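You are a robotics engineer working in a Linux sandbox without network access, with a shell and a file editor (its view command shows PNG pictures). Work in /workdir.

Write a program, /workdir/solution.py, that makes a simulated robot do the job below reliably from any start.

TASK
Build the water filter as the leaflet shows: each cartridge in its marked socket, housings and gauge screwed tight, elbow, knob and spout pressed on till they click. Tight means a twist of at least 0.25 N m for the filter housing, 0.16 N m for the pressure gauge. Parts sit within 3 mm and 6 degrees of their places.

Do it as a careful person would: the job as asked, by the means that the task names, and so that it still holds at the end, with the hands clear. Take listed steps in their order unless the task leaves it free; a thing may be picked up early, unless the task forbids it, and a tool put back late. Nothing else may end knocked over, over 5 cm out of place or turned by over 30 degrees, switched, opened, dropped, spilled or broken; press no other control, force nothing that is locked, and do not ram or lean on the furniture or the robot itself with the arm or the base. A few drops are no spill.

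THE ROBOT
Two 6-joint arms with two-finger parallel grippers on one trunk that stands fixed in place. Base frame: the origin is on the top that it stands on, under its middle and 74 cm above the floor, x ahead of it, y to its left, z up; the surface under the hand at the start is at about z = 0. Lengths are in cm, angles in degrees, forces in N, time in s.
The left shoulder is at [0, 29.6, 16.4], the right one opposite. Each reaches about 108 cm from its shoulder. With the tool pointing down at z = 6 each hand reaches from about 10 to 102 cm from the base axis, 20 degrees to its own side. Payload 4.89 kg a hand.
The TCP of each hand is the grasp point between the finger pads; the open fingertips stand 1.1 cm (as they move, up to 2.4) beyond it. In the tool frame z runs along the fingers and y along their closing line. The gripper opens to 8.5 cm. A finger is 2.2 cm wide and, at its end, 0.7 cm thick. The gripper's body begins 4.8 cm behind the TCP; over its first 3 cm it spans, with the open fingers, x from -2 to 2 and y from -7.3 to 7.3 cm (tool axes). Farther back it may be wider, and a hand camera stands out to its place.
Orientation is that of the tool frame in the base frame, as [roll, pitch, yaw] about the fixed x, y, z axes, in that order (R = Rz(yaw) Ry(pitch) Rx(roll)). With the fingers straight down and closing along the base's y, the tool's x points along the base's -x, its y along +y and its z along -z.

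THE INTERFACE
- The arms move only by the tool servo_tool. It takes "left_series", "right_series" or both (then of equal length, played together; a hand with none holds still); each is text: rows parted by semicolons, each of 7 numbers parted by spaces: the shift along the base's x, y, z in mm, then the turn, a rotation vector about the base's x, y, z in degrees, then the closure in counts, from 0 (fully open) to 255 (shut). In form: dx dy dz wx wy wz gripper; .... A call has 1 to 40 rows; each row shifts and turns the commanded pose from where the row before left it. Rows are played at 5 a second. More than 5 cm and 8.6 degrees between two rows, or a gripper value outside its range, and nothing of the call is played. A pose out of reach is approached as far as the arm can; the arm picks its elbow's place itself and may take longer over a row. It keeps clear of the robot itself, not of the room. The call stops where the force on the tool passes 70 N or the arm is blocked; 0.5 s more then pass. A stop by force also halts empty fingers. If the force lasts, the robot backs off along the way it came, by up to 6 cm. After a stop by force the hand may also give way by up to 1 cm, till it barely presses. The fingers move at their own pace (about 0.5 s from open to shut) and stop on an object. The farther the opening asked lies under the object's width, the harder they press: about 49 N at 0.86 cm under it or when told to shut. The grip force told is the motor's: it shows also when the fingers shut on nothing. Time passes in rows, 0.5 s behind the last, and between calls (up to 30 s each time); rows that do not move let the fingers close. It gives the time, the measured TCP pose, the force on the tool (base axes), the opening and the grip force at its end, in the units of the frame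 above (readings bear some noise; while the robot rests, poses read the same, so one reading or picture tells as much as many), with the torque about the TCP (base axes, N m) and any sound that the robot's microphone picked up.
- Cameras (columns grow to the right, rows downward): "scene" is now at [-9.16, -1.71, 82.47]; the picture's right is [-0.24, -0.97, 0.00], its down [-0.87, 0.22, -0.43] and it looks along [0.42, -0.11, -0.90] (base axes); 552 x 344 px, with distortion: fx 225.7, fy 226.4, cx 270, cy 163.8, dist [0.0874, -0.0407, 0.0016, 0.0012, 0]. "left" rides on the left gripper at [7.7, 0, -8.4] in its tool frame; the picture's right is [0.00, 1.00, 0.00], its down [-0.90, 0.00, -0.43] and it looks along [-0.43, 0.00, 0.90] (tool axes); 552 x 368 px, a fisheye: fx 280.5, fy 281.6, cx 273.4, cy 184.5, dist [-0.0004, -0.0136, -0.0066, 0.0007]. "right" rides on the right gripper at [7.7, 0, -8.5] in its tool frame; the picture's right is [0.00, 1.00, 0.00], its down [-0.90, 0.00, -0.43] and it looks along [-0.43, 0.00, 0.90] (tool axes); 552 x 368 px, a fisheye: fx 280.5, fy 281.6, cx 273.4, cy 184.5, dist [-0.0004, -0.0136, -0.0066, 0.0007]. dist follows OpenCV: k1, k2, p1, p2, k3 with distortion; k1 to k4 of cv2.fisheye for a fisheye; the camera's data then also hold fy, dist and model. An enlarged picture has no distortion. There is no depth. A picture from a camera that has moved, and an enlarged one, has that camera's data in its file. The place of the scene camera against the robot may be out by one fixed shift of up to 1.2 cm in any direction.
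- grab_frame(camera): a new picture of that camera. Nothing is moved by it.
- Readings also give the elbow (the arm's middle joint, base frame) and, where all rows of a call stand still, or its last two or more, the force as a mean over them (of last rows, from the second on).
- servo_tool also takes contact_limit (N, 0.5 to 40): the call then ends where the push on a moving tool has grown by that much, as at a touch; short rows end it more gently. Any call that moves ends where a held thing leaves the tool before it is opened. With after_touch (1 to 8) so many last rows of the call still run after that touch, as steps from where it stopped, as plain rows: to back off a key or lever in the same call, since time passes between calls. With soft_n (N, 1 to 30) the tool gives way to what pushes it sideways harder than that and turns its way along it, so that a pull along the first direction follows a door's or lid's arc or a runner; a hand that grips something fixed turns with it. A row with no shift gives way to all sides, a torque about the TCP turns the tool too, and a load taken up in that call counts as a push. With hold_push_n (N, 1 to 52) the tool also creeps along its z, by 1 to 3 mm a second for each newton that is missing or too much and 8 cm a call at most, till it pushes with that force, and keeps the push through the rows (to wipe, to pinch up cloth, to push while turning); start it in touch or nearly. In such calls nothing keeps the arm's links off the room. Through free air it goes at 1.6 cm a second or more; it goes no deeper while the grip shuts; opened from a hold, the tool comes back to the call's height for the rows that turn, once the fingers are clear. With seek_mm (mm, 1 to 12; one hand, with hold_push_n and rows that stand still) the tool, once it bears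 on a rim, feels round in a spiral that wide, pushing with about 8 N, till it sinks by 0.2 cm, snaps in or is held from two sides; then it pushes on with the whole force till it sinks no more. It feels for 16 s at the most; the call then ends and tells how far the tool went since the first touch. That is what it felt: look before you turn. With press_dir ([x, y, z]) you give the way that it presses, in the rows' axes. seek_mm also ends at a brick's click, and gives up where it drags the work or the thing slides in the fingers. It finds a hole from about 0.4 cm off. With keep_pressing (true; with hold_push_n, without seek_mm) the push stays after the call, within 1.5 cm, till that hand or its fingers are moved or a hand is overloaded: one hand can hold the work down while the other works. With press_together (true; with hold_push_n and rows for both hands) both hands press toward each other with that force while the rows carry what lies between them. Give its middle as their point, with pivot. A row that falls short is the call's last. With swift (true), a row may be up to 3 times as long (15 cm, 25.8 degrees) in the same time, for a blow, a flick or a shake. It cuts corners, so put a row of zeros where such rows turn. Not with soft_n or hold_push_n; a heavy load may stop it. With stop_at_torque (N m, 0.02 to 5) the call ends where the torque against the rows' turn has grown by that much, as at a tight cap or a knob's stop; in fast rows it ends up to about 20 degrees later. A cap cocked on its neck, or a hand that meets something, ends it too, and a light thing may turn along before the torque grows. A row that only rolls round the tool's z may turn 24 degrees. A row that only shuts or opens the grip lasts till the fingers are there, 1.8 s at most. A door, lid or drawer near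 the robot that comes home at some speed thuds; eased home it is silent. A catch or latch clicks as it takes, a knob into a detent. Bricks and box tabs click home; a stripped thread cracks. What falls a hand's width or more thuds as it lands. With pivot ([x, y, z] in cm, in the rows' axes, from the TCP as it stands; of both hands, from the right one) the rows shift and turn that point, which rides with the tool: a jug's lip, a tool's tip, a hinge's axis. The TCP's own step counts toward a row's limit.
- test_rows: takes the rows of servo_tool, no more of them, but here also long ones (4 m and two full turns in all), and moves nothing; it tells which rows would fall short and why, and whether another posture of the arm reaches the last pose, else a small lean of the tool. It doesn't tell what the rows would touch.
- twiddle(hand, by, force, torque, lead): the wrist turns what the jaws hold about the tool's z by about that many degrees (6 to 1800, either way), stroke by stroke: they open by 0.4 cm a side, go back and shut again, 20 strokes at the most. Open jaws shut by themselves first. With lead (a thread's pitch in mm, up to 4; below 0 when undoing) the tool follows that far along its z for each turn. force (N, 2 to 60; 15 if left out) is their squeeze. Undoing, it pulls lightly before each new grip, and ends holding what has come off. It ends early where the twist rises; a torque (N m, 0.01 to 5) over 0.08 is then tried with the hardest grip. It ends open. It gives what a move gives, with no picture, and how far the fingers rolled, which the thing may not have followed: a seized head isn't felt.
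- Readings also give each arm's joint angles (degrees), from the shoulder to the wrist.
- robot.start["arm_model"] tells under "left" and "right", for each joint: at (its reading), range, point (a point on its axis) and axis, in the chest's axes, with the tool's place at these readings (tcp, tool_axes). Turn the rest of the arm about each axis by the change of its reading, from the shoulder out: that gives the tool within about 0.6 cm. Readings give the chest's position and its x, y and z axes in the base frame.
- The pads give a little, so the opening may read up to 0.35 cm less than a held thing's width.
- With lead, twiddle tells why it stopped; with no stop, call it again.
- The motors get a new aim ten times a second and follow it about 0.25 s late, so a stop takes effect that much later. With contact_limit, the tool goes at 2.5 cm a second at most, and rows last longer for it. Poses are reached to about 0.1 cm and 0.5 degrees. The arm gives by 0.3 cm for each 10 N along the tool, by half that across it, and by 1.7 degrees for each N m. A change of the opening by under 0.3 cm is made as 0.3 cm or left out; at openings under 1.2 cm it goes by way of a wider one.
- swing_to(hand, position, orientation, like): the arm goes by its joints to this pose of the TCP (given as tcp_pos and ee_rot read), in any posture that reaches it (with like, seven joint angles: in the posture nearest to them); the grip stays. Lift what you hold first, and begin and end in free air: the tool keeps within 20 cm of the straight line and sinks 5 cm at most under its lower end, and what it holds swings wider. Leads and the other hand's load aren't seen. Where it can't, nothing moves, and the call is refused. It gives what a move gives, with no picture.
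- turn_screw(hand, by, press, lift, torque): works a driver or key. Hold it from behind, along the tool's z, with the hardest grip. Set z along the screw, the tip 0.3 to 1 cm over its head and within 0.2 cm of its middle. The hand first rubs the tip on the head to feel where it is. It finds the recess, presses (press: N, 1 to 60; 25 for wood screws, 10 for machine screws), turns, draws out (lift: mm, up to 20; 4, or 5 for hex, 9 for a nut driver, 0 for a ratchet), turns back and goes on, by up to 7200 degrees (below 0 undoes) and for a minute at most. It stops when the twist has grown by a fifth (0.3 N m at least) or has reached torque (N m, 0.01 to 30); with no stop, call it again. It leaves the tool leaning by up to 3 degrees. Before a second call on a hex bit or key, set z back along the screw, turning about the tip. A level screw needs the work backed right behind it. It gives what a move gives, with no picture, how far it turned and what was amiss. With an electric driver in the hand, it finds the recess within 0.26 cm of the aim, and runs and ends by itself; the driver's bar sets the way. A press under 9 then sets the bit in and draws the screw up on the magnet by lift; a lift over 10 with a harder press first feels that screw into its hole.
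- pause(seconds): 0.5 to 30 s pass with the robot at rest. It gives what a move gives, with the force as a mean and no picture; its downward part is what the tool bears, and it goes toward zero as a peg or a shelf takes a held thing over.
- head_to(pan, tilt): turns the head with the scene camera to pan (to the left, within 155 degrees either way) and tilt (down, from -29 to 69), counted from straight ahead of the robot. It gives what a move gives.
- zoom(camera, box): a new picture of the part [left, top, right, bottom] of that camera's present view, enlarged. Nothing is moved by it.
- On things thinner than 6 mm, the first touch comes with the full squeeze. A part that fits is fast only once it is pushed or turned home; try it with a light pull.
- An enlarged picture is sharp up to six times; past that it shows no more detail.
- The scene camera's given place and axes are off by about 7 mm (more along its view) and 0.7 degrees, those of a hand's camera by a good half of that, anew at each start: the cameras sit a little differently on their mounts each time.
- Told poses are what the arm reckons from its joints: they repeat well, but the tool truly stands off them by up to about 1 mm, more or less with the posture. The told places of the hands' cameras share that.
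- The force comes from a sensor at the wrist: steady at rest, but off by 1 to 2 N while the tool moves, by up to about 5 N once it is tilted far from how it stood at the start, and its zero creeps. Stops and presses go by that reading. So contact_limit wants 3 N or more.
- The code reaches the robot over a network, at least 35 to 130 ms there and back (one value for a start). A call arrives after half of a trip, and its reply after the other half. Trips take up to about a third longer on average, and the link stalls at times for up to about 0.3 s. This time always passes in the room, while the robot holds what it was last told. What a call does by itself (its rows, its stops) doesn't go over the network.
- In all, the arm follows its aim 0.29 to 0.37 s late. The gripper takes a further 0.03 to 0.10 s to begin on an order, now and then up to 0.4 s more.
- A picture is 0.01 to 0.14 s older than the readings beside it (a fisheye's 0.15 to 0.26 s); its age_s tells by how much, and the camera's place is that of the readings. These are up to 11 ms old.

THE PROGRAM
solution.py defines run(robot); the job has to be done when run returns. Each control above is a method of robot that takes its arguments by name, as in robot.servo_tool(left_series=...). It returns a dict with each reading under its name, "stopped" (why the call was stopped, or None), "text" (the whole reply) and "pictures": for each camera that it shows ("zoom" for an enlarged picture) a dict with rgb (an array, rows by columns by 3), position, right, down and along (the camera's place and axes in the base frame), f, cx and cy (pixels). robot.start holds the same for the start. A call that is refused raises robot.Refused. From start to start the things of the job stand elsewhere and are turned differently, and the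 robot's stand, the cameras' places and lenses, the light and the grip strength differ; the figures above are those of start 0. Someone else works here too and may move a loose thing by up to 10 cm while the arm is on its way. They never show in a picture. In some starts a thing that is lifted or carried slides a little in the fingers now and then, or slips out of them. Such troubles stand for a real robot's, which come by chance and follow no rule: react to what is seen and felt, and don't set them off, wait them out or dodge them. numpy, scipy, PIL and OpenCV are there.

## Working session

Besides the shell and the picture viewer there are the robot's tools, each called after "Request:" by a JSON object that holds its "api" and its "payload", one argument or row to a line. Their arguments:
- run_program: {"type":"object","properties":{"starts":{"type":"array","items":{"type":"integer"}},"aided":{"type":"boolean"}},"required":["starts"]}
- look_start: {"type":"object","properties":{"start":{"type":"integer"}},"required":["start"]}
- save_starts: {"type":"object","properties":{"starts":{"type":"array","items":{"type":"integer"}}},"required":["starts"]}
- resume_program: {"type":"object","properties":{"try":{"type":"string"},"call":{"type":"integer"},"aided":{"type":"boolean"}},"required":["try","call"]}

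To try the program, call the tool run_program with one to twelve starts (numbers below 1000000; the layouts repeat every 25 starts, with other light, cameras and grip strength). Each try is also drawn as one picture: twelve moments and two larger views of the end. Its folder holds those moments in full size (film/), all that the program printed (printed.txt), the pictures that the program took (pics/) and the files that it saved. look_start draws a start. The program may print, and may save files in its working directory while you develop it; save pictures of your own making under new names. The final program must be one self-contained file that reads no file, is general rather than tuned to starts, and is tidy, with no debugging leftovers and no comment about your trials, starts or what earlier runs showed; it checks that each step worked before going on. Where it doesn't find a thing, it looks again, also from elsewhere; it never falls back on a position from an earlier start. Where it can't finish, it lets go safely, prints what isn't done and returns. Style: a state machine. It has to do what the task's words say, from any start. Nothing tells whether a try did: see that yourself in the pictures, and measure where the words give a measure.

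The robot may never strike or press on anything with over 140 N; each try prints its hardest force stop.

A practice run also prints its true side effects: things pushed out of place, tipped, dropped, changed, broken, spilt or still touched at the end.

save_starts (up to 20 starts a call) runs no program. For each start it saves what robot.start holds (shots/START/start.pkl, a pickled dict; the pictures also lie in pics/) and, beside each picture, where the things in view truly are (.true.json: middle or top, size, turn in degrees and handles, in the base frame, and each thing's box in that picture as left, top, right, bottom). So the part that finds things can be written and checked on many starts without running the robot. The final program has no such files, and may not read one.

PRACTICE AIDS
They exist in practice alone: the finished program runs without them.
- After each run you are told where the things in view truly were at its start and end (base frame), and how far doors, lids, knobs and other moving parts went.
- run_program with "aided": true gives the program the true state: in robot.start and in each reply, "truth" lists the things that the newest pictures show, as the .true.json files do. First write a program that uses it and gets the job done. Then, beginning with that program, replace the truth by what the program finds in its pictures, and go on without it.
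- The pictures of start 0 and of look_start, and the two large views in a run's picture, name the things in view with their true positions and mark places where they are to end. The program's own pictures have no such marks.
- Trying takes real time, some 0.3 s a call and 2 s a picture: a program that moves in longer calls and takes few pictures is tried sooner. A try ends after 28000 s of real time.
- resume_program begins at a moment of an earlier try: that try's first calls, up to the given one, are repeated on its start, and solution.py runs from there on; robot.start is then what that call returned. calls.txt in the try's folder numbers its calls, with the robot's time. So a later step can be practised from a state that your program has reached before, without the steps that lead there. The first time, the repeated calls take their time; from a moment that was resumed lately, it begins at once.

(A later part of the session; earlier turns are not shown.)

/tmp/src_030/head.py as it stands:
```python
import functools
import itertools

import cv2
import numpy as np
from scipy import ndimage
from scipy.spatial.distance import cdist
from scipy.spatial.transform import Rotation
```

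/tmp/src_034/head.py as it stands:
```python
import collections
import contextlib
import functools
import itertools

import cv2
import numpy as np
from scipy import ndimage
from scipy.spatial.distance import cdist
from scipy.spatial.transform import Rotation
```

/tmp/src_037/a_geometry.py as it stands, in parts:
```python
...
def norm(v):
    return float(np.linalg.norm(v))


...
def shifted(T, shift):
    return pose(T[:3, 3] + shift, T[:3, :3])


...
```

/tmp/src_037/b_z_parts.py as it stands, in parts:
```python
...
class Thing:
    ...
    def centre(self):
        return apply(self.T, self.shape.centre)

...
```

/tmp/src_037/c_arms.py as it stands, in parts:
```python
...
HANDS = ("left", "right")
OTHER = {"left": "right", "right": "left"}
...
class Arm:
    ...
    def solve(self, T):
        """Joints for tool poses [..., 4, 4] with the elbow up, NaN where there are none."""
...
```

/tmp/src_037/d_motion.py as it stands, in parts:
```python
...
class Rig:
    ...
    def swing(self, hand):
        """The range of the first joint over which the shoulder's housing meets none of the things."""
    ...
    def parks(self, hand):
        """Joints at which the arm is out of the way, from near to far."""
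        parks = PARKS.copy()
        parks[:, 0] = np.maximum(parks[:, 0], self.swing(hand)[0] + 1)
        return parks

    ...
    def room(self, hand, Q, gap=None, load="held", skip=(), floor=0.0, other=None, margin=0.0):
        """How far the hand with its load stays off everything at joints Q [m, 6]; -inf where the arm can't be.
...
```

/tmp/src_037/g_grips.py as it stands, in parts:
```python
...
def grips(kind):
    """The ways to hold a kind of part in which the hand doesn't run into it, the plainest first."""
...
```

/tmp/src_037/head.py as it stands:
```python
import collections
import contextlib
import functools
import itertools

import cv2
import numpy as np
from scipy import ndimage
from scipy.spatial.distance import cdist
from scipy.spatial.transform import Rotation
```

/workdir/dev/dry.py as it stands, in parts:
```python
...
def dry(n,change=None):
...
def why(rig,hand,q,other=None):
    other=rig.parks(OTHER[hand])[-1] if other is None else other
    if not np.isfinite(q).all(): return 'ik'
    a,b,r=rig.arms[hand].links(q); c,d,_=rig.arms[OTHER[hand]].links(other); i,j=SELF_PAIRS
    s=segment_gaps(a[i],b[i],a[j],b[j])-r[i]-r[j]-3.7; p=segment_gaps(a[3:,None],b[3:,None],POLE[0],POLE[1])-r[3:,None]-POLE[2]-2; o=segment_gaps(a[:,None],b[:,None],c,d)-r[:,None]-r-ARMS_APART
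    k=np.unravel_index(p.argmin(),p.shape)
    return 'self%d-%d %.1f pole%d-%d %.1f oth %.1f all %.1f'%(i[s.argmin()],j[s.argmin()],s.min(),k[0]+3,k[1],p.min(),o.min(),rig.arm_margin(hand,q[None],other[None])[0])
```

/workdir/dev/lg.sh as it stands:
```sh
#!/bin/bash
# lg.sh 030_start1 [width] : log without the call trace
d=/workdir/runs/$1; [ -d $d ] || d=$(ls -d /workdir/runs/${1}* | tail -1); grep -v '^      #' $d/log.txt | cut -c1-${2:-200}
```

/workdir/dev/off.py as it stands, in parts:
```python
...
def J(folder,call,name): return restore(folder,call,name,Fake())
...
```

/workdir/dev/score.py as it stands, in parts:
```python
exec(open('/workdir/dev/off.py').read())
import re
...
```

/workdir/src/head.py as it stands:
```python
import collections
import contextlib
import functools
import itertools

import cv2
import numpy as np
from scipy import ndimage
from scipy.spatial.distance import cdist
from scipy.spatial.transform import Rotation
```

Request:
{"api": "run_program", "payload": {
  "starts": [100,104,105,106,107,108,110,111,112,113,114,124],
  "aided": true
}}

```text
start 100: the program did not end by itself; ended at 271 s after 90 calls; force stops 0; side effects: none; picture: runs/037_start100/film.png
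truly, at the start (base frame, cm): filter base middle [41.3, -20.4, 2.7], turned 81.0 degrees; rubber gasket middle [28.7, 26.6, 1.8], turned -91.0 degrees; sediment cartridge middle [26.2, -17.9, 5.0], turned -105.0 degrees; rubber gasket middle [28.5, 18.1, 1.8], turned -91.0 degrees; carbon cartridge middle [47.5, 1.4, 5.0], turned 156.0 degrees; rubber gasket middle [28.4, 9.6, 1.8], turned -91.0 degrees; mineral cartridge middle [13.1, 11.3, 5.0], turned -91.0 degrees; mesh strainer middle [30.1, -8.5, 1.3], turned -175.0 degrees; filter housing middle [41.2, -69.4, 2.9], turned -111.0 degrees; filter housing middle [36.5, -46.1, 2.9], turned 141.0 degrees; filter housing middle [37.4, -58.4, 5.4], turned -84.0 degrees; inlet elbow middle [24.9, -30.1, 0.9], turned -172.0 degrees; pressure gauge middle [45.5, -39.4, 1.5], turned 65.0 degrees; tap knob middle [50.9, -57.6, 1.4], turned 79.0 degrees; swan-neck spout middle [50.4, -48.7, 0.7], turned -18.0 degrees; water filter leaflet middle [67.7, -19.6, 13.3], turned -89.0 degrees
truly, at the end (base frame, cm): filter base middle [41.3, -20.4, 2.7], turned 81.0 degrees; rubber gasket middle [28.7, 26.6, 1.8], turned -91.0 degrees; sediment cartridge middle [26.2, -17.9, 5.0], turned -105.0 degrees; rubber gasket middle [28.5, 18.1, 1.8], turned -91.0 degrees; carbon cartridge middle [47.5, 1.4, 5.0], turned 156.0 degrees; rubber gasket middle [28.4, 9.6, 1.8], turned -91.0 degrees; mineral cartridge middle [13.1, 11.3, 5.0], turned -91.0 degrees; mesh strainer middle [30.1, -8.5, 1.3], turned -175.0 degrees; filter housing middle [41.2, -69.4, 2.9], turned -111.0 degrees; filter housing middle [36.5, -46.1, 2.9], turned 141.0 degrees; filter housing middle [37.4, -58.4, 5.4], turned -84.0 degrees; inlet elbow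 middle [24.9, -30.1, 0.9], turned -172.0 degrees; pressure gauge middle [45.5, -39.4, 1.5], turned 65.0 degrees; tap knob middle [50.9, -57.6, 1.4], turned 79.0 degrees; swan-neck spout middle [50.4, -48.7, 0.7], turned -18.0 degrees; gasket rest middle [28.5, 18.1, 0.8], turned -91.0 degrees

start 104: the program ran to its end; ended at 2643 s after 1145 calls; force stops 0; side effects: none; picture: runs/037_start104/film.png
truly, at the start (base frame, cm): filter base middle [35.8, -6.8, 2.7], turned -90.0 degrees; rubber gasket middle [19.1, 28.0, 1.8], turned -93.0 degrees; sediment cartridge middle [51.8, 7.9, 5.0], turned -26.0 degrees; rubber gasket middle [18.7, 19.5, 1.8], turned -93.0 degrees; carbon cartridge middle [33.5, 11.9, 5.0], turned 47.0 degrees; rubber gasket middle [18.2, 11.0, 1.8], turned -93.0 degrees; mineral cartridge middle [23.1, -1.1, 5.0], turned 93.0 degrees; mesh strainer middle [17.2, -26.1, 1.3], turned -111.0 degrees; filter housing middle [50.8, -7.3, 2.9], turned 84.0 degrees; filter housing middle [37.4, -31.4, 2.9], turned -179.0 degrees; filter housing middle [45.2, -40.5, 2.9], turned -177.0 degrees; inlet elbow middle [26.9, -44.9, 1.9], turned -97.0 degrees; pressure gauge middle [19.8, -16.3, 1.5], turned 132.0 degrees; tap knob middle [30.8, -24.1, 1.4], turned 5.0 degrees; swan-neck spout middle [8.8, -21.9, 0.7], turned -65.0 degrees; water filter leaflet middle [67.8, -5.6, 13.3], turned -88.0 degrees
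truly, at the end (base frame, cm): filter base middle [35.8, -6.8, 2.7], turned -90.0 degrees; rubber gasket middle [38.6, -15.2, 3.2], turned 20.0 degrees; sediment cartridge middle [38.6, 1.6, 8.0], turned -3.0 degrees; rubber gasket middle [38.5, -6.7, 3.2], turned 141.0 degrees; carbon cartridge middle [38.5, -6.7, 8.0], turned 61.0 degrees; rubber gasket middle [38.5, 1.6, 3.2], turned -50.0 degrees; mineral cartridge middle [38.7, -15.1, 8.0], turned -84.0 degrees; mesh strainer middle [31.3, 3.9, 4.3], turned -122.0 degrees; filter housing middle [38.5, 1.6, 8.8], turned 58.0 degrees; filter housing middle [38.6, -6.8, 8.8], turned 8.0 degrees; filter housing middle [38.6, -15.2, 8.8], turned -151.0 degrees; inlet elbow middle [31.3, 4.8, 5.9], turned -89.0 degrees; pressure gauge middle [31.3, -2.6, 5.1], turned -30.0 degrees; tap knob middle [31.4, -11.0, 5.2], turned 61.0 degrees; swan-neck spout middle [31.5, -19.7, 8.8], turned -89.0 degrees
  in pass_over #578
setback: the housing slipped out of the right hand
  in pick #748
setback: the elbow slipped out of the left hand
  in pass_over #772
setback: the elbow slipped out of the left hand
end #1145 t2643 cpu273 left 0 mem 545

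start 105: the program ran to its end; ended at 2350 s after 1023 calls; force stops 0; side effects: none; picture: runs/037_start105/film.png
truly, at the start (base frame, cm): filter base middle [43.5, 11.7, 2.7], turned 83.0 degrees; rubber gasket middle [26.2, 41.8, 1.8], turned -82.0 degrees; sediment cartridge middle [19.4, 13.9, 5.0], turned -21.0 degrees; rubber gasket middle [27.4, 33.4, 1.8], turned -82.0 degrees; carbon cartridge middle [34.3, 55.5, 5.0], turned 104.0 degrees; rubber gasket middle [28.6, 25.0, 1.8], turned -82.0 degrees; mineral cartridge middle [23.4, 7.0, 5.0], turned -30.0 degrees; mesh strainer middle [51.7, -13.7, 1.3], turned 38.0 degrees; filter housing middle [16.2, -10.3, 2.9], turned -90.0 degrees; filter housing middle [12.5, -25.2, 2.9], turned 43.0 degrees; filter housing middle [31.8, -51.0, 2.9], turned -16.0 degrees; inlet elbow middle [47.0, -34.3, 0.9], turned -55.0 degrees; pressure gauge middle [30.5, -2.4, 1.5], turned -178.0 degrees; tap knob middle [40.9, -23.6, 1.4], turned -5.0 degrees; swan-neck spout middle [35.2, -33.7, 0.7], turned 129.0 degrees; water filter leaflet middle [67.7, 1.1, 13.3], turned -101.0 degrees
truly, at the end (base frame, cm): filter base middle [43.4, 11.7, 2.7], turned 83.0 degrees; rubber gasket middle [41.6, 20.3, 3.2], turned -93.0 degrees; sediment cartridge middle [39.7, 3.6, 8.0], turned -21.0 degrees; rubber gasket middle [40.5, 12.0, 3.2], turned -71.0 degrees; carbon cartridge middle [40.7, 12.0, 8.0], turned 10.0 degrees; rubber gasket middle [39.6, 3.6, 3.2], turned -113.0 degrees; mineral cartridge middle [41.7, 20.3, 8.0], turned 73.0 degrees; mesh strainer middle [46.5, 0.4, 4.3], turned -37.0 degrees; filter housing middle [39.6, 3.7, 8.8], turned 65.0 degrees; filter housing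 middle [40.6, 12.0, 8.8], turned -149.0 degrees; filter housing middle [41.6, 20.4, 8.8], turned 32.0 degrees; inlet elbow middle [46.4, -0.4, 5.9], turned 83.0 degrees; pressure gauge middle [47.3, 7.0, 5.1], turned -55.0 degrees; tap knob middle [48.3, 15.3, 5.2], turned 151.0 degrees; swan-neck spout middle [49.4, 23.9, 8.8], turned 79.0 degrees; straw pad middle [36.5, -107.9, 7.5], turned 0.0 degrees
  in pick #704
setback: the elbow isn't where it was
end #1023 t2350 cpu239 left 0 mem 569

start 106: the program did not end by itself; ended at 243 s after 89 calls; force stops 0; side effects: none; picture: runs/037_start106/film.png
truly, at the start (base frame, cm): filter base middle [34.8, 3.1, 2.7], turned -134.0 degrees; rubber gasket middle [25.3, 41.6, 1.8], turned -95.0 degrees; sediment cartridge middle [36.4, 47.6, 5.0], turned 115.0 degrees; rubber gasket middle [24.6, 33.1, 1.8], turned -95.0 degrees; carbon cartridge middle [38.2, 36.3, 5.0], turned 140.0 degrees; rubber gasket middle [23.8, 24.6, 1.8], turned -95.0 degrees; mineral cartridge middle [57.3, 44.7, 5.0], turned 115.0 degrees; mesh strainer middle [14.7, -17.1, 1.3], turned -85.0 degrees; filter housing middle [46.4, -21.3, 2.9], turned -91.0 degrees; filter housing middle [36.2, -47.2, 2.9], turned -161.0 degrees; filter housing middle [44.5, -31.9, 2.9], turned 178.0 degrees; inlet elbow middle [17.5, -32.8, 0.9], turned 140.0 degrees; pressure gauge middle [15.6, -1.8, 1.5], turned -128.0 degrees; tap knob middle [19.8, -44.3, 1.4], turned 120.0 degrees; swan-neck spout middle [31.0, -25.9, 1.2], turned -51.0 degrees; water filter leaflet middle [62.9, 6.7, 13.3], turned -87.0 degrees
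truly, at the end (base frame, cm): filter base middle [34.8, 3.1, 2.7], turned -134.0 degrees; rubber gasket middle [25.3, 41.6, 1.8], turned -95.0 degrees; sediment cartridge middle [36.4, 47.6, 5.0], turned 115.0 degrees; rubber gasket middle [24.6, 33.1, 1.8], turned -95.0 degrees; carbon cartridge middle [38.2, 36.3, 5.0], turned 140.0 degrees; rubber gasket middle [23.8, 24.6, 1.8], turned -95.0 degrees; mineral cartridge middle [57.3, 44.7, 5.0], turned 115.0 degrees; mesh strainer middle [14.7, -17.1, 1.3], turned -85.0 degrees; filter housing middle [46.4, -21.3, 2.9], turned -91.0 degrees; filter housing middle [36.2, -47.2, 2.9], turned -161.0 degrees; filter housing middle [44.5, -31.9, 2.9], turned 178.0 degrees; inlet elbow middle [17.5, -32.8, 0.9], turned 140.0 degrees; pressure gauge middle [15.6, -1.8, 1.5], turned -128.0 degrees; tap knob middle [19.8, -44.3, 1.4], turned 120.0 degrees; swan-neck spout middle [31.0, -25.9, 1.2], turned -51.0 degrees; gasket rest middle [24.6, 33.1, 0.8], turned -95.0 degrees

start 107: the program ran to its end; ended at 2464 s after 1085 calls; force stops 0; side effects: none; picture: runs/037_start107/film.png
truly, at the start (base frame, cm): filter base middle [34.1, 7.8, 2.7], turned 98.0 degrees; rubber gasket middle [11.0, 24.4, 1.8], turned -66.0 degrees; sediment cartridge middle [29.0, 38.8, 5.0], turned 82.0 degrees; rubber gasket middle [14.5, 16.7, 1.8], turned -66.0 degrees; carbon cartridge middle [28.8, 26.8, 5.0], turned 152.0 degrees; rubber gasket middle [17.9, 8.9, 1.8], turned -66.0 degrees; mineral cartridge middle [42.0, 29.3, 5.0], turned -171.0 degrees; mesh strainer middle [35.7, -14.6, 1.3], turned -25.0 degrees; filter housing middle [18.2, -6.4, 2.9], turned -91.0 degrees; filter housing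 middle [56.5, -27.9, 2.9], turned -35.0 degrees; filter housing middle [42.9, -20.2, 2.9], turned -92.0 degrees; inlet elbow middle [11.1, -3.9, 0.9], turned -67.0 degrees; pressure gauge middle [4.5, -20.2, 1.5], turned 105.0 degrees; tap knob middle [31.4, -56.4, 1.4], turned -128.0 degrees; swan-neck spout middle [25.4, -21.8, 1.5], turned 74.0 degrees; water filter leaflet middle [56.9, 8.6, 13.3], turned -90.0 degrees
truly, at the end (base frame, cm): filter base middle [34.3, 7.9, 2.7], turned 97.0 degrees; rubber gasket middle [30.5, 15.9, 3.2], turned -156.0 degrees; sediment cartridge middle [32.6, -0.8, 8.0], turned 161.0 degrees; rubber gasket middle [31.5, 7.6, 3.2], turned -71.0 degrees; carbon cartridge middle [31.5, 7.5, 8.0], turned 73.0 degrees; rubber gasket middle [32.6, -0.8, 3.2], turned -101.0 degrees; mineral cartridge middle [30.6, 15.9, 8.0], turned 101.0 degrees; mesh strainer middle [40.0, -2.3, 4.3], turned -68.0 degrees; filter housing middle [32.5, -0.8, 8.8], turned -44.0 degrees; filter housing middle [30.5, 15.9, 8.8], turned 47.0 degrees; filter housing middle [31.5, 7.6, 8.8], turned 45.0 degrees; inlet elbow middle [40.1, -3.1, 5.9], turned 96.0 degrees; pressure gauge middle [39.2, 4.3, 5.1], turned -46.0 degrees; tap knob middle [38.2, 12.6, 5.2], turned -66.0 degrees; swan-neck spout middle [37.1, 21.2, 8.8], turned 97.0 degrees; straw pad middle [31.5, -112.9, 7.5], turned 0.0 degrees
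  in aim #140
setback: the gasket slipped out of the right hand
  in pick #407
setback: the housing is stuck
  in pick #530
setback: the housing isn't where it was
end #1085 t2464 cpu275 left 0 mem 496

start 108: the program ran to its end; ended at 2313 s after 1015 calls; force stops 0; side effects: none; picture: runs/037_start108/film.png
truly, at the start (base frame, cm): filter base middle [32.3, -3.8, 2.7], turned -88.0 degrees; rubber gasket middle [22.0, 32.5, 1.8], turned -115.0 degrees; sediment cartridge middle [17.0, -3.1, 5.0], turned 142.0 degrees; rubber gasket middle [18.4, 24.8, 1.8], turned -115.0 degrees; carbon cartridge middle [43.1, 32.8, 5.0], turned 22.0 degrees; rubber gasket middle [14.9, 17.1, 1.8], turned -115.0 degrees; mineral cartridge middle [37.7, 18.2, 5.0], turned -78.0 degrees; mesh strainer middle [42.9, -17.6, 1.3], turned 88.0 degrees; filter housing middle [42.6, -27.8, 2.9], turned 124.0 degrees; filter housing middle [59.0, -32.7, 2.9], turned 128.0 degrees; filter housing middle [48.4, -48.8, 2.9], turned -5.0 degrees; inlet elbow middle [45.3, -11.4, 0.9], turned 62.0 degrees; pressure gauge middle [15.7, -13.9, 1.5], turned -124.0 degrees; tap knob middle [38.8, -41.0, 1.4], turned 68.0 degrees; swan-neck spout middle [24.3, -59.9, 0.7], turned 170.0 degrees; water filter leaflet middle [64.6, 1.1, 13.3], turned -90.0 degrees
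truly, at the end (base frame, cm): filter base middle [32.3, -3.8, 2.7], turned -88.0 degrees; rubber gasket middle [35.4, -12.1, 3.2], turned 84.0 degrees; sediment cartridge middle [34.8, 4.8, 8.0], turned 126.0 degrees; rubber gasket middle [35.1, -3.6, 3.2], turned -39.0 degrees; carbon cartridge middle [35.0, -3.6, 8.0], turned -59.0 degrees; rubber gasket middle [34.8, 4.6, 3.2], turned -173.0 degrees; mineral cartridge middle [35.5, -12.1, 8.0], turned 11.0 degrees; mesh strainer middle [27.4, 6.8, 4.3], turned 26.0 degrees; filter housing middle [34.7, 4.7, 8.8], turned 161.0 degrees; filter housing middle [35.1, -3.7, 8.8], turned -2.0 degrees; filter housing middle [35.4, -12.1, 8.8], turned 41.0 degrees; inlet elbow middle [27.4, 7.6, 5.9], turned -88.0 degrees; pressure gauge middle [27.7, 0.2, 5.1], turned -140.0 degrees; tap knob middle [28.1, -8.2, 5.2], turned 155.0 degrees; swan-neck spout middle [28.4, -16.8, 8.8], turned -88.0 degrees
end #1015 t2313 cpu239 left 0 mem 480

start 110: the program ran to its end; ended at 1951 s after 756 calls; force stops 0; side effects: none; picture: runs/037_start110/film.png
truly, at the start (base frame, cm): filter base middle [31.0, -6.7, 2.7], turned -89.0 degrees; rubber gasket middle [34.9, 31.2, 1.8], turned -123.0 degrees; sediment cartridge middle [17.4, -3.6, 5.0], turned 103.0 degrees; rubber gasket middle [30.2, 24.1, 1.8], turned -123.0 degrees; carbon cartridge middle [51.6, 24.2, 5.0], turned -174.0 degrees; rubber gasket middle [25.6, 16.9, 1.8], turned -123.0 degrees; mineral cartridge middle [44.8, 5.9, 5.0], turned -105.0 degrees; mesh strainer middle [45.3, -10.9, 1.3], turned -85.0 degrees; filter housing middle [44.2, -40.4, 2.9], turned 3.0 degrees; filter housing middle [38.8, -29.1, 2.9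], turned -76.0 degrees; filter housing middle [17.8, -20.6, 2.9], turned 152.0 degrees; inlet elbow middle [19.8, -44.3, 0.9], turned -97.0 degrees; pressure gauge middle [23.5, -59.3, 1.5], turned 64.0 degrees; tap knob middle [32.0, -49.3, 1.4], turned 27.0 degrees; swan-neck spout middle [7.2, -15.0, 0.7], turned -145.0 degrees; water filter leaflet middle [64.4, -14.5, 13.3], turned -89.0 degrees
truly, at the end (base frame, cm): filter base middle [30.9, -6.8, 2.7], turned -89.0 degrees; rubber gasket middle [33.9, -15.1, 3.2], turned 60.0 degrees; sediment cartridge middle [33.5, 1.6, 8.0], turned -121.0 degrees; rubber gasket middle [33.7, -6.6, 3.2], turned 28.0 degrees; carbon cartridge middle [33.7, -6.7, 8.0], turned -107.0 degrees; rubber gasket middle [33.6, 1.6, 3.2], turned -123.0 degrees; mineral cartridge middle [33.9, -15.1, 8.0], turned -83.0 degrees; mesh strainer middle [26.2, 3.9, 4.3], turned 95.0 degrees; filter housing middle [33.8, -15.1, 8.8], turned -6.0 degrees; filter housing middle [33.7, -6.7, 8.8], turned -4.0 degrees; filter housing middle [33.5, 1.7, 8.8], turned 6.0 degrees; inlet elbow middle [19.8, -44.3, 0.9], turned -97.0 degrees; pressure gauge middle [23.5, -59.3, 1.5], turned 64.0 degrees; tap knob middle [44.0, 12.0, 1.4], turned 116.0 degrees; swan-neck spout middle [7.2, -15.0, 0.7], turned -145.0 degrees
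  in make_room #708
setback: neither hand can take the elbow
  in make_room #714
setback: neither hand can take the elbow
  in make_room #721
setback: neither hand can take the elbow
  in make_room #728
setback: neither hand can take the elbow
  in make_room #737
setback: neither hand can take the elbow
  in make_room #743
setback: neither hand can take the elbow
  in make_room #749
setback: neither hand can take the elbow
  in make_room #755
setback: neither hand can take the elbow
not done: elbow, gauge, knob, spout
end #756 t1950 cpu232 left 4 mem 562

start 111: the program did not end by itself; ended at 248 s after 89 calls; force stops 0; side effects: none; picture: runs/037_start111/film.png
truly, at the start (base frame, cm): filter base middle [30.7, -6.5, 2.7], turned -91.0 degrees; rubber gasket middle [19.8, 32.9, 1.8], turned -84.0 degrees; sediment cartridge middle [11.8, 20.6, 5.0], turned 85.0 degrees; rubber gasket middle [20.7, 24.5, 1.8], turned -84.0 degrees; carbon cartridge middle [33.0, 45.7, 5.0], turned 131.0 degrees; rubber gasket middle [21.6, 16.0, 1.8], turned -84.0 degrees; mineral cartridge middle [52.7, 28.8, 5.0], turned 99.0 degrees; mesh strainer middle [37.4, -24.3, 1.3], turned 84.0 degrees; filter housing middle [12.5, -4.3, 2.9], turned -131.0 degrees; filter housing middle [19.3, -60.3, 2.9], turned 109.0 degrees; filter housing middle [3.1, -26.1, 2.9], turned 82.0 degrees; inlet elbow middle [30.9, -34.3, 0.9], turned -41.0 degrees; pressure gauge middle [28.2, -28.6, 1.5], turned 28.0 degrees; tap knob middle [34.8, -55.2, 1.4], turned 90.0 degrees; swan-neck spout middle [41.0, -36.1, 0.7], turned 140.0 degrees; water filter leaflet middle [62.1, -13.5, 13.3], turned -84.0 degrees
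truly, at the end (base frame, cm): filter base middle [30.7, -6.5, 2.7], turned -91.0 degrees; rubber gasket middle [19.8, 32.9, 1.8], turned -84.0 degrees; sediment cartridge middle [11.8, 20.6, 5.0], turned 85.0 degrees; rubber gasket middle [20.7, 24.5, 1.8], turned -84.0 degrees; carbon cartridge middle [33.0, 45.7, 5.0], turned 131.0 degrees; rubber gasket middle [21.6, 16.0, 1.8], turned -84.0 degrees; mineral cartridge middle [52.7, 28.8, 5.0], turned 99.0 degrees; mesh strainer middle [37.4, -24.3, 1.3], turned 84.0 degrees; filter housing middle [12.5, -4.3, 2.9], turned -131.0 degrees; filter housing middle [19.3, -60.3, 2.9], turned 109.0 degrees; filter housing middle [3.1, -26.1, 2.9], turned 82.0 degrees; inlet elbow middle [30.9, -34.3, 0.9], turned -41.0 degrees; pressure gauge middle [28.2, -28.6, 1.5], turned 28.0 degrees; tap knob middle [34.8, -55.2, 1.4], turned 90.0 degrees; swan-neck spout middle [41.0, -36.1, 0.7], turned 140.0 degrees; gasket rest middle [20.7, 24.5, 0.8], turned -84.0 degrees

start 112: the program ran to its end; ended at 2417 s after 1051 calls; force stops 0; side effects: none; picture: runs/037_start112/film.png
truly, at the start (base frame, cm): filter base middle [35.4, -3.4, 2.7], turned -178.0 degrees; rubber gasket middle [24.4, 26.4, 1.8], turned -87.0 degrees; sediment cartridge middle [54.2, 35.9, 5.0], turned -45.0 degrees; rubber gasket middle [24.8, 17.9, 1.8], turned -87.0 degrees; carbon cartridge middle [44.9, 18.2, 5.0], turned 177.0 degrees; rubber gasket middle [25.3, 9.4, 1.8], turned -87.0 degrees; mineral cartridge middle [36.6, 22.6, 5.0], turned 33.0 degrees; mesh strainer middle [43.3, -27.0, 1.3], turned 131.0 degrees; filter housing middle [8.5, -12.9, 2.9], turned -30.0 degrees; filter housing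 middle [46.7, -40.1, 2.9], turned -48.0 degrees; filter housing middle [33.2, -27.2, 2.9], turned 96.0 degrees; inlet elbow middle [28.6, -51.8, 0.9], turned -72.0 degrees; pressure gauge middle [18.1, -37.8, 2.5], turned -10.0 degrees; tap knob middle [48.9, -17.5, 1.4], turned 148.0 degrees; swan-neck spout middle [14.8, -19.3, 0.7], turned -35.0 degrees; water filter leaflet middle [66.3, -15.3, 13.3], turned -90.0 degrees
truly, at the end (base frame, cm): filter base middle [35.3, -3.3, 2.7], turned -178.0 degrees; rubber gasket middle [27.0, -6.4, 3.2], turned 90.0 degrees; sediment cartridge middle [43.8, -5.7, 8.0], turned 33.0 degrees; rubber gasket middle [35.4, -6.1, 3.2], turned -118.0 degrees; carbon cartridge middle [35.4, -6.2, 8.0], turned 28.0 degrees; rubber gasket middle [43.8, -5.9, 3.2], turned -16.0 degrees; mineral cartridge middle [26.9, -6.4, 8.0], turned 112.0 degrees; mesh strainer middle [45.9, 1.4, 4.3], turned 70.0 degrees; filter housing middle [35.4, -6.1, 8.8], turned 88.0 degrees; filter housing middle [27.0, -6.4, 8.8], turned 134.0 degrees; filter housing middle [43.8, -5.8, 8.8], turned 43.0 degrees; inlet elbow middle [46.7, 1.4, 5.9], turned -179.0 degrees; pressure gauge middle [39.3, 1.2, 5.1], turned 99.0 degrees; tap knob middle [30.9, 0.9, 5.2], turned 102.0 degrees; swan-neck spout middle [22.3, 0.6, 8.8], turned -178.0 degrees
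end #1051 t2416 cpu232 left 0 mem 464

start 113: the program ran to its end; ended at 2496 s after 1131 calls; force stops 0; side effects: none; picture: runs/037_start113/film.png
truly, at the start (base frame, cm): filter base middle [35.9, -4.1, 2.7], turned -90.0 degrees; rubber gasket middle [33.8, 33.5, 1.8], turned -99.0 degrees; sediment cartridge middle [47.0, 8.6, 5.0], turned -65.0 degrees; rubber gasket middle [32.4, 25.1, 1.8], turned -99.0 degrees; carbon cartridge middle [23.0, 21.0, 5.0], turned 150.0 degrees; rubber gasket middle [31.0, 16.7, 1.8], turned -99.0 degrees; mineral cartridge middle [47.2, -13.4, 5.0], turned -80.0 degrees; filter housing middle [40.9, -28.1, 2.9], turned -20.0 degrees; filter housing middle [40.2, -43.1, 2.9], turned -137.0 degrees; inlet elbow middle [31.3, -34.4, 0.9], turned -80.0 degrees; pressure gauge middle [22.1, -4.8, 1.5], turned -22.0 degrees; tap knob middle [43.5, -55.2, 1.4], turned 19.0 degrees; swan-neck spout middle [24.4, -24.4, 1.5], turned -33.0 degrees; water filter leaflet middle [67.2, -14.6, 13.3], turned -98.0 degrees; gasket rest middle [32.4, 25.1, 0.8], turned -99.0 degrees
truly, at the end (base frame, cm): filter base middle [35.7, -4.2, 2.7], turned -90.0 degrees; rubber gasket middle [38.6, -12.7, 3.2], turned -179.0 degrees; sediment cartridge middle [38.5, 4.2, 8.0], turned 31.0 degrees; rubber gasket middle [38.6, -4.2, 3.2], turned 29.0 degrees; carbon cartridge middle [38.6, -4.1, 8.0], turned -176.0 degrees; rubber gasket middle [38.6, 4.2, 3.2], turned 1.0 degrees; mineral cartridge middle [38.5, -12.7, 8.0], turned -63.0 degrees; filter housing middle [38.6, 4.2, 8.8], turned 55.0 degrees; filter housing middle [38.5, -12.6, 8.8], turned -44.0 degrees; filter housing middle [38.5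, -4.2, 8.8], turned -4.0 degrees; inlet elbow middle [31.4, 7.4, 5.9], turned -91.0 degrees; pressure gauge middle [31.4, 0.0, 5.1], turned -44.0 degrees; tap knob middle [31.3, -8.4, 5.2], turned 16.0 degrees; swan-neck spout middle [31.3, -17.0, 8.8], turned -89.0 degrees
  in pick #465
setback: the housing isn't where it was
  in pick #1019
setback: the right hand has no proper hold on the spout
  in pick #1040
setback: the right hand has no proper hold on the spout
  in pick #1061
setback: the right hand has no proper hold on the spout
end #1131 t2496 cpu263 left 0 mem 505

start 114: the program ran to its end; ended at 2607 s after 1060 calls; force stops 0; side effects: none; picture: runs/037_start114/film.png
truly, at the start (base frame, cm): filter base middle [29.9, -17.3, 2.7], turned -90.0 degrees; rubber gasket middle [13.3, 20.6, 1.8], turned -81.0 degrees; sediment cartridge middle [25.4, 17.7, 5.0], turned 106.0 degrees; rubber gasket middle [14.6, 12.2, 1.8], turned -81.0 degrees; carbon cartridge middle [38.4, 15.6, 5.0], turned -47.0 degrees; rubber gasket middle [15.9, 3.9, 1.8], turned -81.0 degrees; mineral cartridge middle [25.7, 2.4, 5.0], turned 127.0 degrees; mesh strainer middle [28.1, -39.7, 1.3], turned -83.0 degrees; filter housing middle [36.0, -52.1, 2.9], turned -1.0 degrees; filter housing middle [43.3, -30.5, 2.9], turned -82.0 degrees; filter housing middle [27.8, -67.4, 2.9], turned 9.0 degrees; inlet elbow middle [15.8, -26.9, 0.9], turned 72.0 degrees; pressure gauge middle [2.6, -63.4, 1.5], turned -167.0 degrees; tap knob middle [-3.8, -27.6, 1.4], turned 149.0 degrees; swan-neck spout middle [46.1, -43.0, 0.7], turned 105.0 degrees; water filter leaflet middle [60.0, -8.7, 13.3], turned -86.0 degrees
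truly, at the end (base frame, cm): filter base middle [29.8, -17.3, 2.7], turned -90.0 degrees; rubber gasket middle [32.6, -25.7, 3.2], turned 61.0 degrees; sediment cartridge middle [32.6, -9.0, 8.0], turned 129.0 degrees; rubber gasket middle [32.6, -17.3, 3.2], turned 106.0 degrees; carbon cartridge middle [32.7, -17.3, 8.0], turned -27.0 degrees; rubber gasket middle [32.6, -9.0, 3.3], turned -74.0 degrees; mineral cartridge middle [32.8, -25.7, 8.0], turned 147.0 degrees; mesh strainer middle [25.3, -6.6, 4.3], turned -20.0 degrees; filter housing middle [32.6, -17.3, 8.8], turned -4.0 degrees; filter housing middle [32.6, -8.9, 8.8], turned 148.0 degrees; filter housing middle [32.7, -25.7, 8.8], turned -5.0 degrees; inlet elbow middle [25.4, -5.8, 5.9], turned -91.0 degrees; pressure gauge middle [25.4, -13.2, 5.1], turned 91.0 degrees; tap knob middle [25.4, -21.6, 5.2], turned 15.0 degrees; swan-neck spout middle [25.6, -30.2, 8.8], turned -88.0 degrees
end #1060 t2607 cpu306 left 0 mem 504

start 124: the program ran to its end; ended at 2521 s after 1079 calls; force stops 0; side effects: none; picture: runs/037_start124/film.png
truly, at the start (base frame, cm): filter base middle [28.8, 8.7, 2.7], turned -88.0 degrees; rubber gasket middle [26.5, 47.5, 1.8], turned -101.0 degrees; sediment cartridge middle [41.8, 17.0, 5.0], turned -151.0 degrees; rubber gasket middle [24.9, 39.1, 1.8], turned -101.0 degrees; carbon cartridge middle [25.4, 56.8, 5.0], turned 140.0 degrees; rubber gasket middle [23.3, 30.8, 1.8], turned -101.0 degrees; mineral cartridge middle [40.5, 41.1, 5.0], turned 83.0 degrees; mesh strainer middle [27.0, -19.6, 1.3], turned -109.0 degrees; filter housing middle [51.0, -19.2, 2.9], turned 23.0 degrees; filter housing middle [37.3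, -18.7, 2.9], turned -102.0 degrees; filter housing middle [47.2, -32.6, 2.9], turned 26.0 degrees; inlet elbow middle [42.1, 7.4, 0.9], turned -165.0 degrees; pressure gauge middle [34.1, -30.7, 1.5], turned 156.0 degrees; tap knob middle [13.2, -3.9, 1.4], turned -37.0 degrees; swan-neck spout middle [3.0, -24.5, 0.7], turned 108.0 degrees; water filter leaflet middle [60.0, 18.9, 13.3], turned -90.0 degrees
truly, at the end (base frame, cm): filter base middle [28.8, 8.7, 2.7], turned -88.0 degrees; rubber gasket middle [32.0, 0.4, 3.2], turned -104.0 degrees; sediment cartridge middle [31.3, 17.3, 8.0], turned -164.0 degrees; rubber gasket middle [31.6, 8.9, 3.2], turned 62.0 degrees; carbon cartridge middle [31.6, 8.8, 8.0], turned 16.0 degrees; rubber gasket middle [31.3, 17.1, 3.2], turned -117.0 degrees; mineral cartridge middle [31.9, 0.4, 8.0], turned 62.0 degrees; filter housing middle [31.6, 8.8, 8.8], turned -133.0 degrees; filter housing middle [31.2, 17.2, 8.8], turned -19.0 degrees; filter housing middle [32.0, 0.4, 8.8], turned 42.0 degrees; inlet elbow middle [23.9, 20.1, 5.9], turned -87.0 degrees; pressure gauge middle [24.2, 12.7, 5.1], turned -65.0 degrees; tap knob middle [24.6, 4.3, 5.2], turned 7.0 degrees; swan-neck spout middle [24.9, -4.3, 8.8], turned -89.0 degrees; straw pad middle [31.5, -102.9, 7.5], turned 0.0 degrees; straw pad middle [31.5, -107.5, 7.5], turned 0.0 degrees
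  in insert #215
setback: the gasket doesn't go into its seat
  in pass_over #219
setback: the hands can't meet to pass on the gasket
  in pass_over #221
setback: the hands can't meet to pass on the gasket
  in pick #425
setback: the housing isn't where it was
end #1079 t2521 cpu268 left 0 mem 524
```

```bash
cd /workdir; for s in 100 106 111; do echo == $s; tail -3 runs/037_start$s/printed.txt | cut -c1-300; dev/lg.sh 037_start$s 260 | tail -4; done; ls runs/037_start100 | grep -v -E '^(view|state)'; dmesg 2>/dev/null | tail -5; free -m
```

```text
== 100
    find leaflet ['0.36 [ 67.6 -19.5  13.2]', '0.32 [ 68.  -15.2  13.2]', '0.28 [ 68.5 -33.4  13.2]'] 2s
    calibrate #79 left 0.77 error [ 0.11 -0.1   0.45] [-0.4 -0.1 -0.2] base [ 41.33 -20.26   2.62]
    calibrate #90 right 0.78 error [-0.11  0.08  0.14] [ 0.  -0.1  0.1] base [ 41.29 -20.38   2.61]
    find leaflet ['0.42 [ 67.7 -19.6  13.3]', '0.36 [ 67.6 -15.4  13.3]', '0.27 [ 67.9 -33.4  13.2]'] 2s
== 106
    find carbon ['0.75 [38.1 36.3  5.1]', '0.29 [36.2 47.6  5.1]', '0.26 [ 2.1 -4.   6.6]'] 2s
    find sediment ['0.76 [36.2 47.6  5.1]', '0.33 [ 24.6 -77.8   4.9]', '0.31 [53.7 22.4  5.5]'] 4s
    find gauge ['0.72 [15.4 -1.8  1.7]', '0.45 [ 17.4 -32.5   0.7]', '0.33 [ 55.9 -13.5   1.3]'] 3s
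    find knob ['0.74 [ 19.6 -44.4   1.5]', '0.71 [ 19.7 -44.4   1.4]', '0.24 [ 40.3 -29.8   2.1]'] 2s
== 111
    calibrate #75 left 0.80 error [-0.03 -0.15 -0.59] [-0.5  0.2  0. ] base [30.82 -6.63  2.64]
    calibrate #86 right 0.80 error [-0.07  0.05  0.19] [-0.2  0.1 -0.3] base [30.8  -6.53  2.65]
    find leaflet ['0.41 [ 62.  -13.6  13.2]', '0.32 [61.2 -5.5 13.2]', '0.31 [ 62.7 -17.4  13.2]'] 1s
    find board ['0.79 [ 19.9 -37.1   1.1]', '0.78 [ 19.9 -37.1   1.1]', '0.56 [ 19.9 -41.6   1.1]'] 7s
calls.txt
film
film.png
log.txt
pics
printed.txt
solution.py
               total        used        free      shared  buff/cache   available
Mem:            3984         363        3228          13         631        3621
Swap:              0           0           0
```

```bash
cd /workdir && sed -n '/^class View/,/^class Camera/p' src/e_views.py; cat dev/off.py | cut -c1-260; dev/lg.sh 037_start110 190 | sed -n '/NEXT_STEP #6[0-9][0-9].*elbow/,$p' | head -32
```

```text
class View:
    """A picture without distortion, and how the robot stood when it was taken."""

    def __init__(self, picture, camera):
        rig = camera.rig
        self.camera, self.rgb = camera, picture["rgb"]
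        self.f, self.middle = picture["f"], np.array([picture["cx"], picture["cy"]])
        self.tools = {hand: rig.tool(hand) for hand in HANDS}
        self.gaps = {hand: rig.gap(hand) for hand in HANDS}
        self.links = {hand: rig.arms[hand].links(rig.joints(hand)) for hand in HANDS}
        self.carrier = camera.carrier()
        self.told = inv(self.carrier) @ camera_pose(picture)

    def closer(self, thing):
        """A close view of a thing from the same place, while the robot still stands so."""
        view = self.camera.view(thing.centre, 2 * thing.shape.reach + 4)
        view.carrier = self.carrier
        return view

    @property
    def T(self):
        return self.carrier @ self.camera.error @ self.told

    def logs(self):
        """The smoothed logarithm of the picture, in units of LOG_STEP."""
        return (cv2.GaussianBlur(np.log(self.rgb.astype(np.float32) + 20), (0, 0), 1.0) / LOG_STEP).astype(np.uint16)

    def colours(self):
        """The look of every other pixel, as in MATERIALS but not yet set against the table."""
        red, green, blue = cv2.GaussianBlur(self.logs * LOG_STEP, (0, 0), 1.2).transpose(2, 0, 1)
        busy = cv2.blur((self.edge_distance.min(0) == 0).astype(np.float32), (11, 11))
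        return cv2.resize(np.dstack([(red + green + blue) / 3, red - green, blue - green, busy]), None, fx=0.5, fy=0.5)

    def edge_distance(self):
        """For eight directions, how many pixels away the nearest edge of that direction is."""
        dx, dy = (cv2.Sobel(self.logs * LOG_STEP, -1, *order) / 8 for order in ((1, 0), (0, 1)))
        strength = np.hypot(dx, dy)
        level = 4000 * np.clip(2.2 * np.median(strength.max(2)), 0.012, 0.02)
        edges = cv2.Canny(*[(4000 * d).astype(np.int16) for d in (dx, dy)], level, 1.6 * level, L2gradient=True) > 0
        dx, dy = (np.take_along_axis(d, strength.argmax(2)[..., None], 2)[..., 0] for d in (dx, dy))
        direction = np.arctan2(dx, -dy) * 8 / np.pi
        free = [~(edges & (np.abs((direction - k + 4) % 8 - 4) < 1.1)) for k in range(8)]
        return np.array([cv2.distanceTransform(f.astype(np.uint8), cv2.DIST_L2, 3).clip(0, 255) for f in free], np.uint8)

    def pixels(self, local):
        """Where points in the camera's frame show."""
        return local[..., :2] / np.maximum(local[..., 2:], 0.5) * self.f + self.middle

    def rays(self, pixels):
        return unit(np.column_stack([(pixels - self.middle) / self.f, np.ones(len(pixels))])) @ self.T[:3, :3].T

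    def expect(self, things):
        """Works out how far the camera sees in each direction before it meets the robot or one of these things."""
        eye, self.range = self.T[:3, 3], np.full((self.rgb.shape[0] // 4, self.rgb.shape[1] // 4), 999.0)
        rays = self.rays(np.mgrid[:self.range.shape[1], :self.range.shape[0]].T.reshape(-1, 2) * 4 + 1.5)
        depth = self.range.reshape(-1)
        solids = [(thing.shape, thing.T) for thing in (STAND, *things)]
        capsules = list(zip(*POLE))
        for hand in HANDS:
            solids.append((hand_shape(round(self.gaps[hand], 1)), self.tools[hand]))
            capsules += list(zip(*self.links[hand]))[:7 if hand == self.camera.name else 11]
        for a, b, radius in capsules:
            for centre in np.linspace(a, b, int(2 * norm(b - a) / radius) + 2) - eye:
                ahead = rays @ centre
                covered = (ahead > 0) & (centre @ centre - ahead ** 2 < (1.2 * radius + 0.4) ** 2)
                depth[covered] = np.minimum(depth[covered], norm(centre) - radius)
        for shape, T in solids:
            centre = apply(T, shape.centre) - eye
            near = np.flatnonzero(centre @ centre - np.maximum(rays @ centre, 0) ** 2 < shape.reach ** 2)
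            if len(near):
                depth[near] = np.minimum(depth[near], shape.cast(apply(inv(T), eye), rays[near] @ T[:3, :3])[0])
        self.range = np.pad(ndimage.minimum_filter(self.range, 3)[1:-1, 1:-1], 1)

    def shows(self, local):
        """The pixels (row, column) of points in the camera's frame, and whether they are in plain view."""
        u = self.pixels(local) + 0.5
        row, column = (u[..., k].clip(0, 4 * self.range.shape[1 - k] - 1).astype(int) for k in (1, 0))
        far = np.sqrt((local * local).sum(-1))
        return row, column, (far < self.range[row >> 2, column >> 2] + 0.9) & (local[..., 2] > 2)

    def share(self, thing):
        """How much of a thing is in plain view."""
        return self.shows(apply(inv(self.T) @ thing.T, thing.shape.skin))[2].mean()
import sys,glob
for f in ['/workdir/src/head.py']+sorted(glob.glob('/workdir/src/[a-i]_*.py'))+['/workdir/dev/w.py']: exec(compile(open(f).read(),f,'exec'))
LOG=sys.stdout
class Fake:
    n=0; Refused=KeyError
    def __init__(s): s.start=pickle.load(open('/workdir/shots/13/start.pkl','rb'))
def snapshot(*a): pass
def J(folder,call,name): return restore(folder,call,name,Fake())
src=open('/workdir/dev/load.py').read(); exec(src[src.index('def mont'):src.index('def table_colour')])
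NEXT_STEP #687 t1711 cpu197 elbow
LOCATE #687 t1711 cpu197 elbow
    follow #689 elbow 0.68 views 1 at [ 19.82 -44.33   0.87] moved [ 0.03 -0.05 -0.09] [-1.4  0.5  1.8] err [ 0.02 -0.03 -0.03]
PICK #689 t1720 cpu198 elbow
    pick #689 None
MAKE_ROOM #689 t1720 cpu199 elbow
    pick #689 right top lean 0 on False
LOCATE #689 t1720 cpu201 elbow
    follow #691 knob 0.77 views 1 at [ 32.09 -49.4    1.4 ] moved [ 0.11 -0.02  0.07] [ 3.4 -3.2  0. ] err [ 0.09 -0.1   0.  ]
PICK #691 t1728 cpu202 elbow
    pick #691 right top lean 0 on False
    follow #695 knob 0.79 views 1 at [ 32.16 -49.32   1.42] moved [0.02 0.05 0.02] [-0.4  0.4  0. ] err [ 0.16 -0.02  0.02]
    follow #695 knob 0.86 views 2 at [ 32.14 -49.34   1.46] moved [-0.01 -0.01  0.04] [ 0.3 -0.2  0. ] err [ 0.14 -0.04  0.06]
SET_ASIDE #701 t1758 cpu205 elbow
NEXT_STEP #706 t1779 cpu205 elbow
LOCATE #706 t1779 cpu205 elbow
    follow #708 elbow 0.69 views 1 at [ 19.84 -44.35   0.87] moved [ 0.02 -0.02 -0.  ] [-0. -0.  0.] err [ 0.04 -0.05 -0.03]
PICK #708 t1787 cpu206 elbow
    pick #708 None
MAKE_ROOM #708 t1787 cpu207 elbow
  !! Setback('neither hand can take the elbow') [('make_room', 2029)]
RECOVER #708 t1787 cpu207 elbow
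    forget #708 elbow [ 19.84 -44.35   0.87] err [ 0.04 -0.05 -0.03]
NEXT_STEP #708 t1787 cpu207 elbow
SEARCH #708 t1787 cpu207 elbow
    find elbow ['0.61 [ 19.9 -44.3   1.4]', '0.53 [ 19.6 -44.3   1.1]', '0.47 [ 19.9 -45.3   1.9]'] 2s
    follow #712 elbow 0.68 views 1 at [ 19.84 -44.32   0.87] moved [-0.01 -0.02 -0.46] [-4.2 -0.8  0.9] err [ 0.04 -0.02 -0.03]
NEXT_STEP #712 t1807 cpu210 elbow
LOCATE #712 t1807 cpu210 elbow
    follow #714 elbow 0.70 views 1 at [ 19.83 -44.35   0.87] moved [-0.   -0.03  0.  ] [-0.   0.   0.1] err [ 0.03 -0.05 -0.03]
PICK #714 t1810 cpu210 elbow
    pick #714 None
```

```bash
cd /workdir && export OMP_NUM_THREADS=1 OPENBLAS_NUM_THREADS=1 && cat > /tmp/a.py <<'E'
exec(open('/workdir/dev/off.py').read())
job=J('037_start110',708,'pick'); rig=job.rig; th=job.part
print([(t.kind,t.centre.round(0).tolist()) for t in rig.things if norm(t.centre-th.centre)<22]); print(th.T.round(2))
src=open('/workdir/dev/dry.py').read(); exec(src[src.index('def why'):])
for hand in HANDS:
  print(hand,rig.swing(hand))
  for g in grips('elbow'):
    T=th.T@g.T; slant=np.degrees(np.arccos(-T[2,2]))
    if slant<50 and g.T[:3,1]@[1,1,1]>0:
        out=[]
        for d in (0,4,10):
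            q=rig.arms[hand].solve(shifted(T,-d*T[:3,2])); out.append('%.1f'%rig.room(hand,q,g.opening,None,[th],other=rig.parks(OTHER[hand])[-1])[0])
        print(' ',g.way,'lean %.0f slant %.0f'%((25*g.cost)**.5,slant),out,why(rig,hand,rig.arms[hand].solve(T)))
E
python3 /tmp/a.py | cut -c1-170
```

```text
[('board', [25.0, -37.0, 1.0]), ('gauge', [23.0, -59.0, 1.0]), ('elbow', [20.0, -44.0, 1.0])]
[[  0.12  -0.01  -0.99  21.22]
 [  0.99  -0.11   0.12 -45.37]
 [ -0.12  -0.99   0.     0.97]
 [  0.     0.     0.     1.  ]]
left (-180, 180)
  side lean 0 slant 7 ['-inf', '-inf', '-inf'] self9-5 6.2 pole4-0 0.0 oth -1.5 all -3.4
  ends lean 0 slant 7 ['-inf', '-inf', '-inf'] self10-6 5.2 pole4-0 -0.5 oth -4.8 all -4.8
  arm lean 0 slant 7 ['-inf', '-inf', '-inf'] self10-6 5.2 pole4-0 0.1 oth -4.0 all -4.0
  side lean 12 slant 14 ['-inf', '-inf', '7.5'] self10-6 6.6 pole4-0 2.0 oth -1.0 all -1.2
  side lean 12 slant 14 ['-inf', '-inf', '-inf'] self9-5 5.3 pole4-0 -2.0 oth -2.7 all -5.9
  ends lean 12 slant 19 ['-inf', '-inf', '-inf'] self10-6 5.3 pole4-0 1.1 oth -3.4 all -3.4
  ends lean 12 slant 5 ['-inf', '-inf', '-inf'] self10-6 5.1 pole4-0 -2.4 oth -5.4 all -5.4
  arm lean 12 slant 19 ['-inf', '-inf', '-inf'] self10-6 5.3 pole4-0 1.8 oth -2.2 all -2.2
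  arm lean 12 slant 5 ['-inf', '-inf', '-inf'] self10-6 5.1 pole4-0 -1.9 oth -4.8 all -4.8
  side lean 22 slant 23 ['-inf', '1.5', '-inf'] self10-6 6.5 pole3-0 3.4 oth -0.0 all -0.0
  side lean 22 slant 23 ['-inf', '-inf', '-inf'] self9-5 4.5 pole4-0 -3.6 oth -5.5 all -8.3
  ends lean 22 slant 29 ['-inf', '-inf', '7.1'] self10-6 5.4 pole4-0 2.2 oth -1.7 all -1.9
  ends lean 22 slant 15 ['-inf', '-inf', '-inf'] ik
  arm lean 22 slant 29 ['-inf', '-inf', '6.8'] self10-6 5.4 pole4-0 2.8 oth -0.3 all -1.7
  arm lean 22 slant 15 ['-inf', '-inf', '-inf'] ik
  side lean 32 slant 33 ['-inf', '-inf', '-inf'] ik
  side lean 32 slant 33 ['-inf', '-inf', '-inf'] self9-5 3.6 pole4-0 -5.1 oth -9.5 all -10.3
  ends lean 32 slant 39 ['-inf', '-inf', '5.9'] self10-6 5.4 pole4-0 3.0 oth 0.3 all -4.4
  ends lean 32 slant 25 ['-inf', '-inf', '-inf'] ik
  arm lean 32 slant 39 ['-inf', '-inf', '5.7'] self10-6 5.4 pole4-0 3.6 oth 1.9 all -4.5
  side lean 45 slant 45 ['-inf', '-inf', '-inf'] ik
  foot lean 45 slant 45 ['-inf', '-inf', '-inf'] ik
  ends lean 45 slant 38 ['-inf', '-inf', '-inf'] ik
right (-180, 180)
  side lean 0 slant 7 ['-inf', '-inf', '-inf'] ik
  ends lean 0 slant 7 ['-inf', '-inf', '-inf'] ik
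  arm lean 0 slant 7 ['-inf', '-inf', '-inf'] ik
  side lean 12 slant 14 ['-inf', '-inf', '7.5'] ik
  side lean 12 slant 14 ['-inf', '-inf', '-inf'] ik
  ends lean 12 slant 19 ['-inf', '-inf', '-inf'] ik
  ends lean 12 slant 5 ['-inf', '-inf', '-inf'] ik
  arm lean 12 slant 19 ['-inf', '-inf', '-inf'] ik
  arm lean 12 slant 5 ['-inf', '-inf', '-inf'] ik
  side lean 22 slant 23 ['-inf', '1.5', '6.9'] self6-1 1.7 pole4-0 14.5 oth 47.1 all -0.7
  side lean 22 slant 23 ['-inf', '-inf', '-inf'] ik
  ends lean 22 slant 29 ['-inf', '-inf', '-inf'] ik
  ends lean 22 slant 15 ['-inf', '-inf', '-inf'] ik
  arm lean 22 slant 29 ['-inf', '-inf', '-inf'] ik
  arm lean 22 slant 15 ['-inf', '-inf', '-inf'] ik
  side lean 32 slant 33 ['-0.4', '0.9', '6.3'] self10-6 2.6 pole4-0 21.4 oth 51.3 all 1.8
  side lean 32 slant 33 ['-inf', '-inf', '-inf'] ik
  ends lean 32 slant 39 ['-inf', '-inf', '-inf'] ik
  ends lean 32 slant 25 ['-inf', '-inf', '-inf'] ik
  arm lean 32 slant 39 ['-inf', '-inf', '-inf'] ik
  side lean 45 slant 45 ['-0.5', '0.3', '5.5'] self10-6 2.7 pole3-0 24.0 oth 54.8 all 2.7
  foot lean 45 slant 45 ['-0.4', '0.5', '5.2'] self10-6 2.6 pole3-0 24.1 oth 54.9 all 2.6
  ends lean 45 slant 38 ['-inf', '-inf', '-inf'] ik
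```

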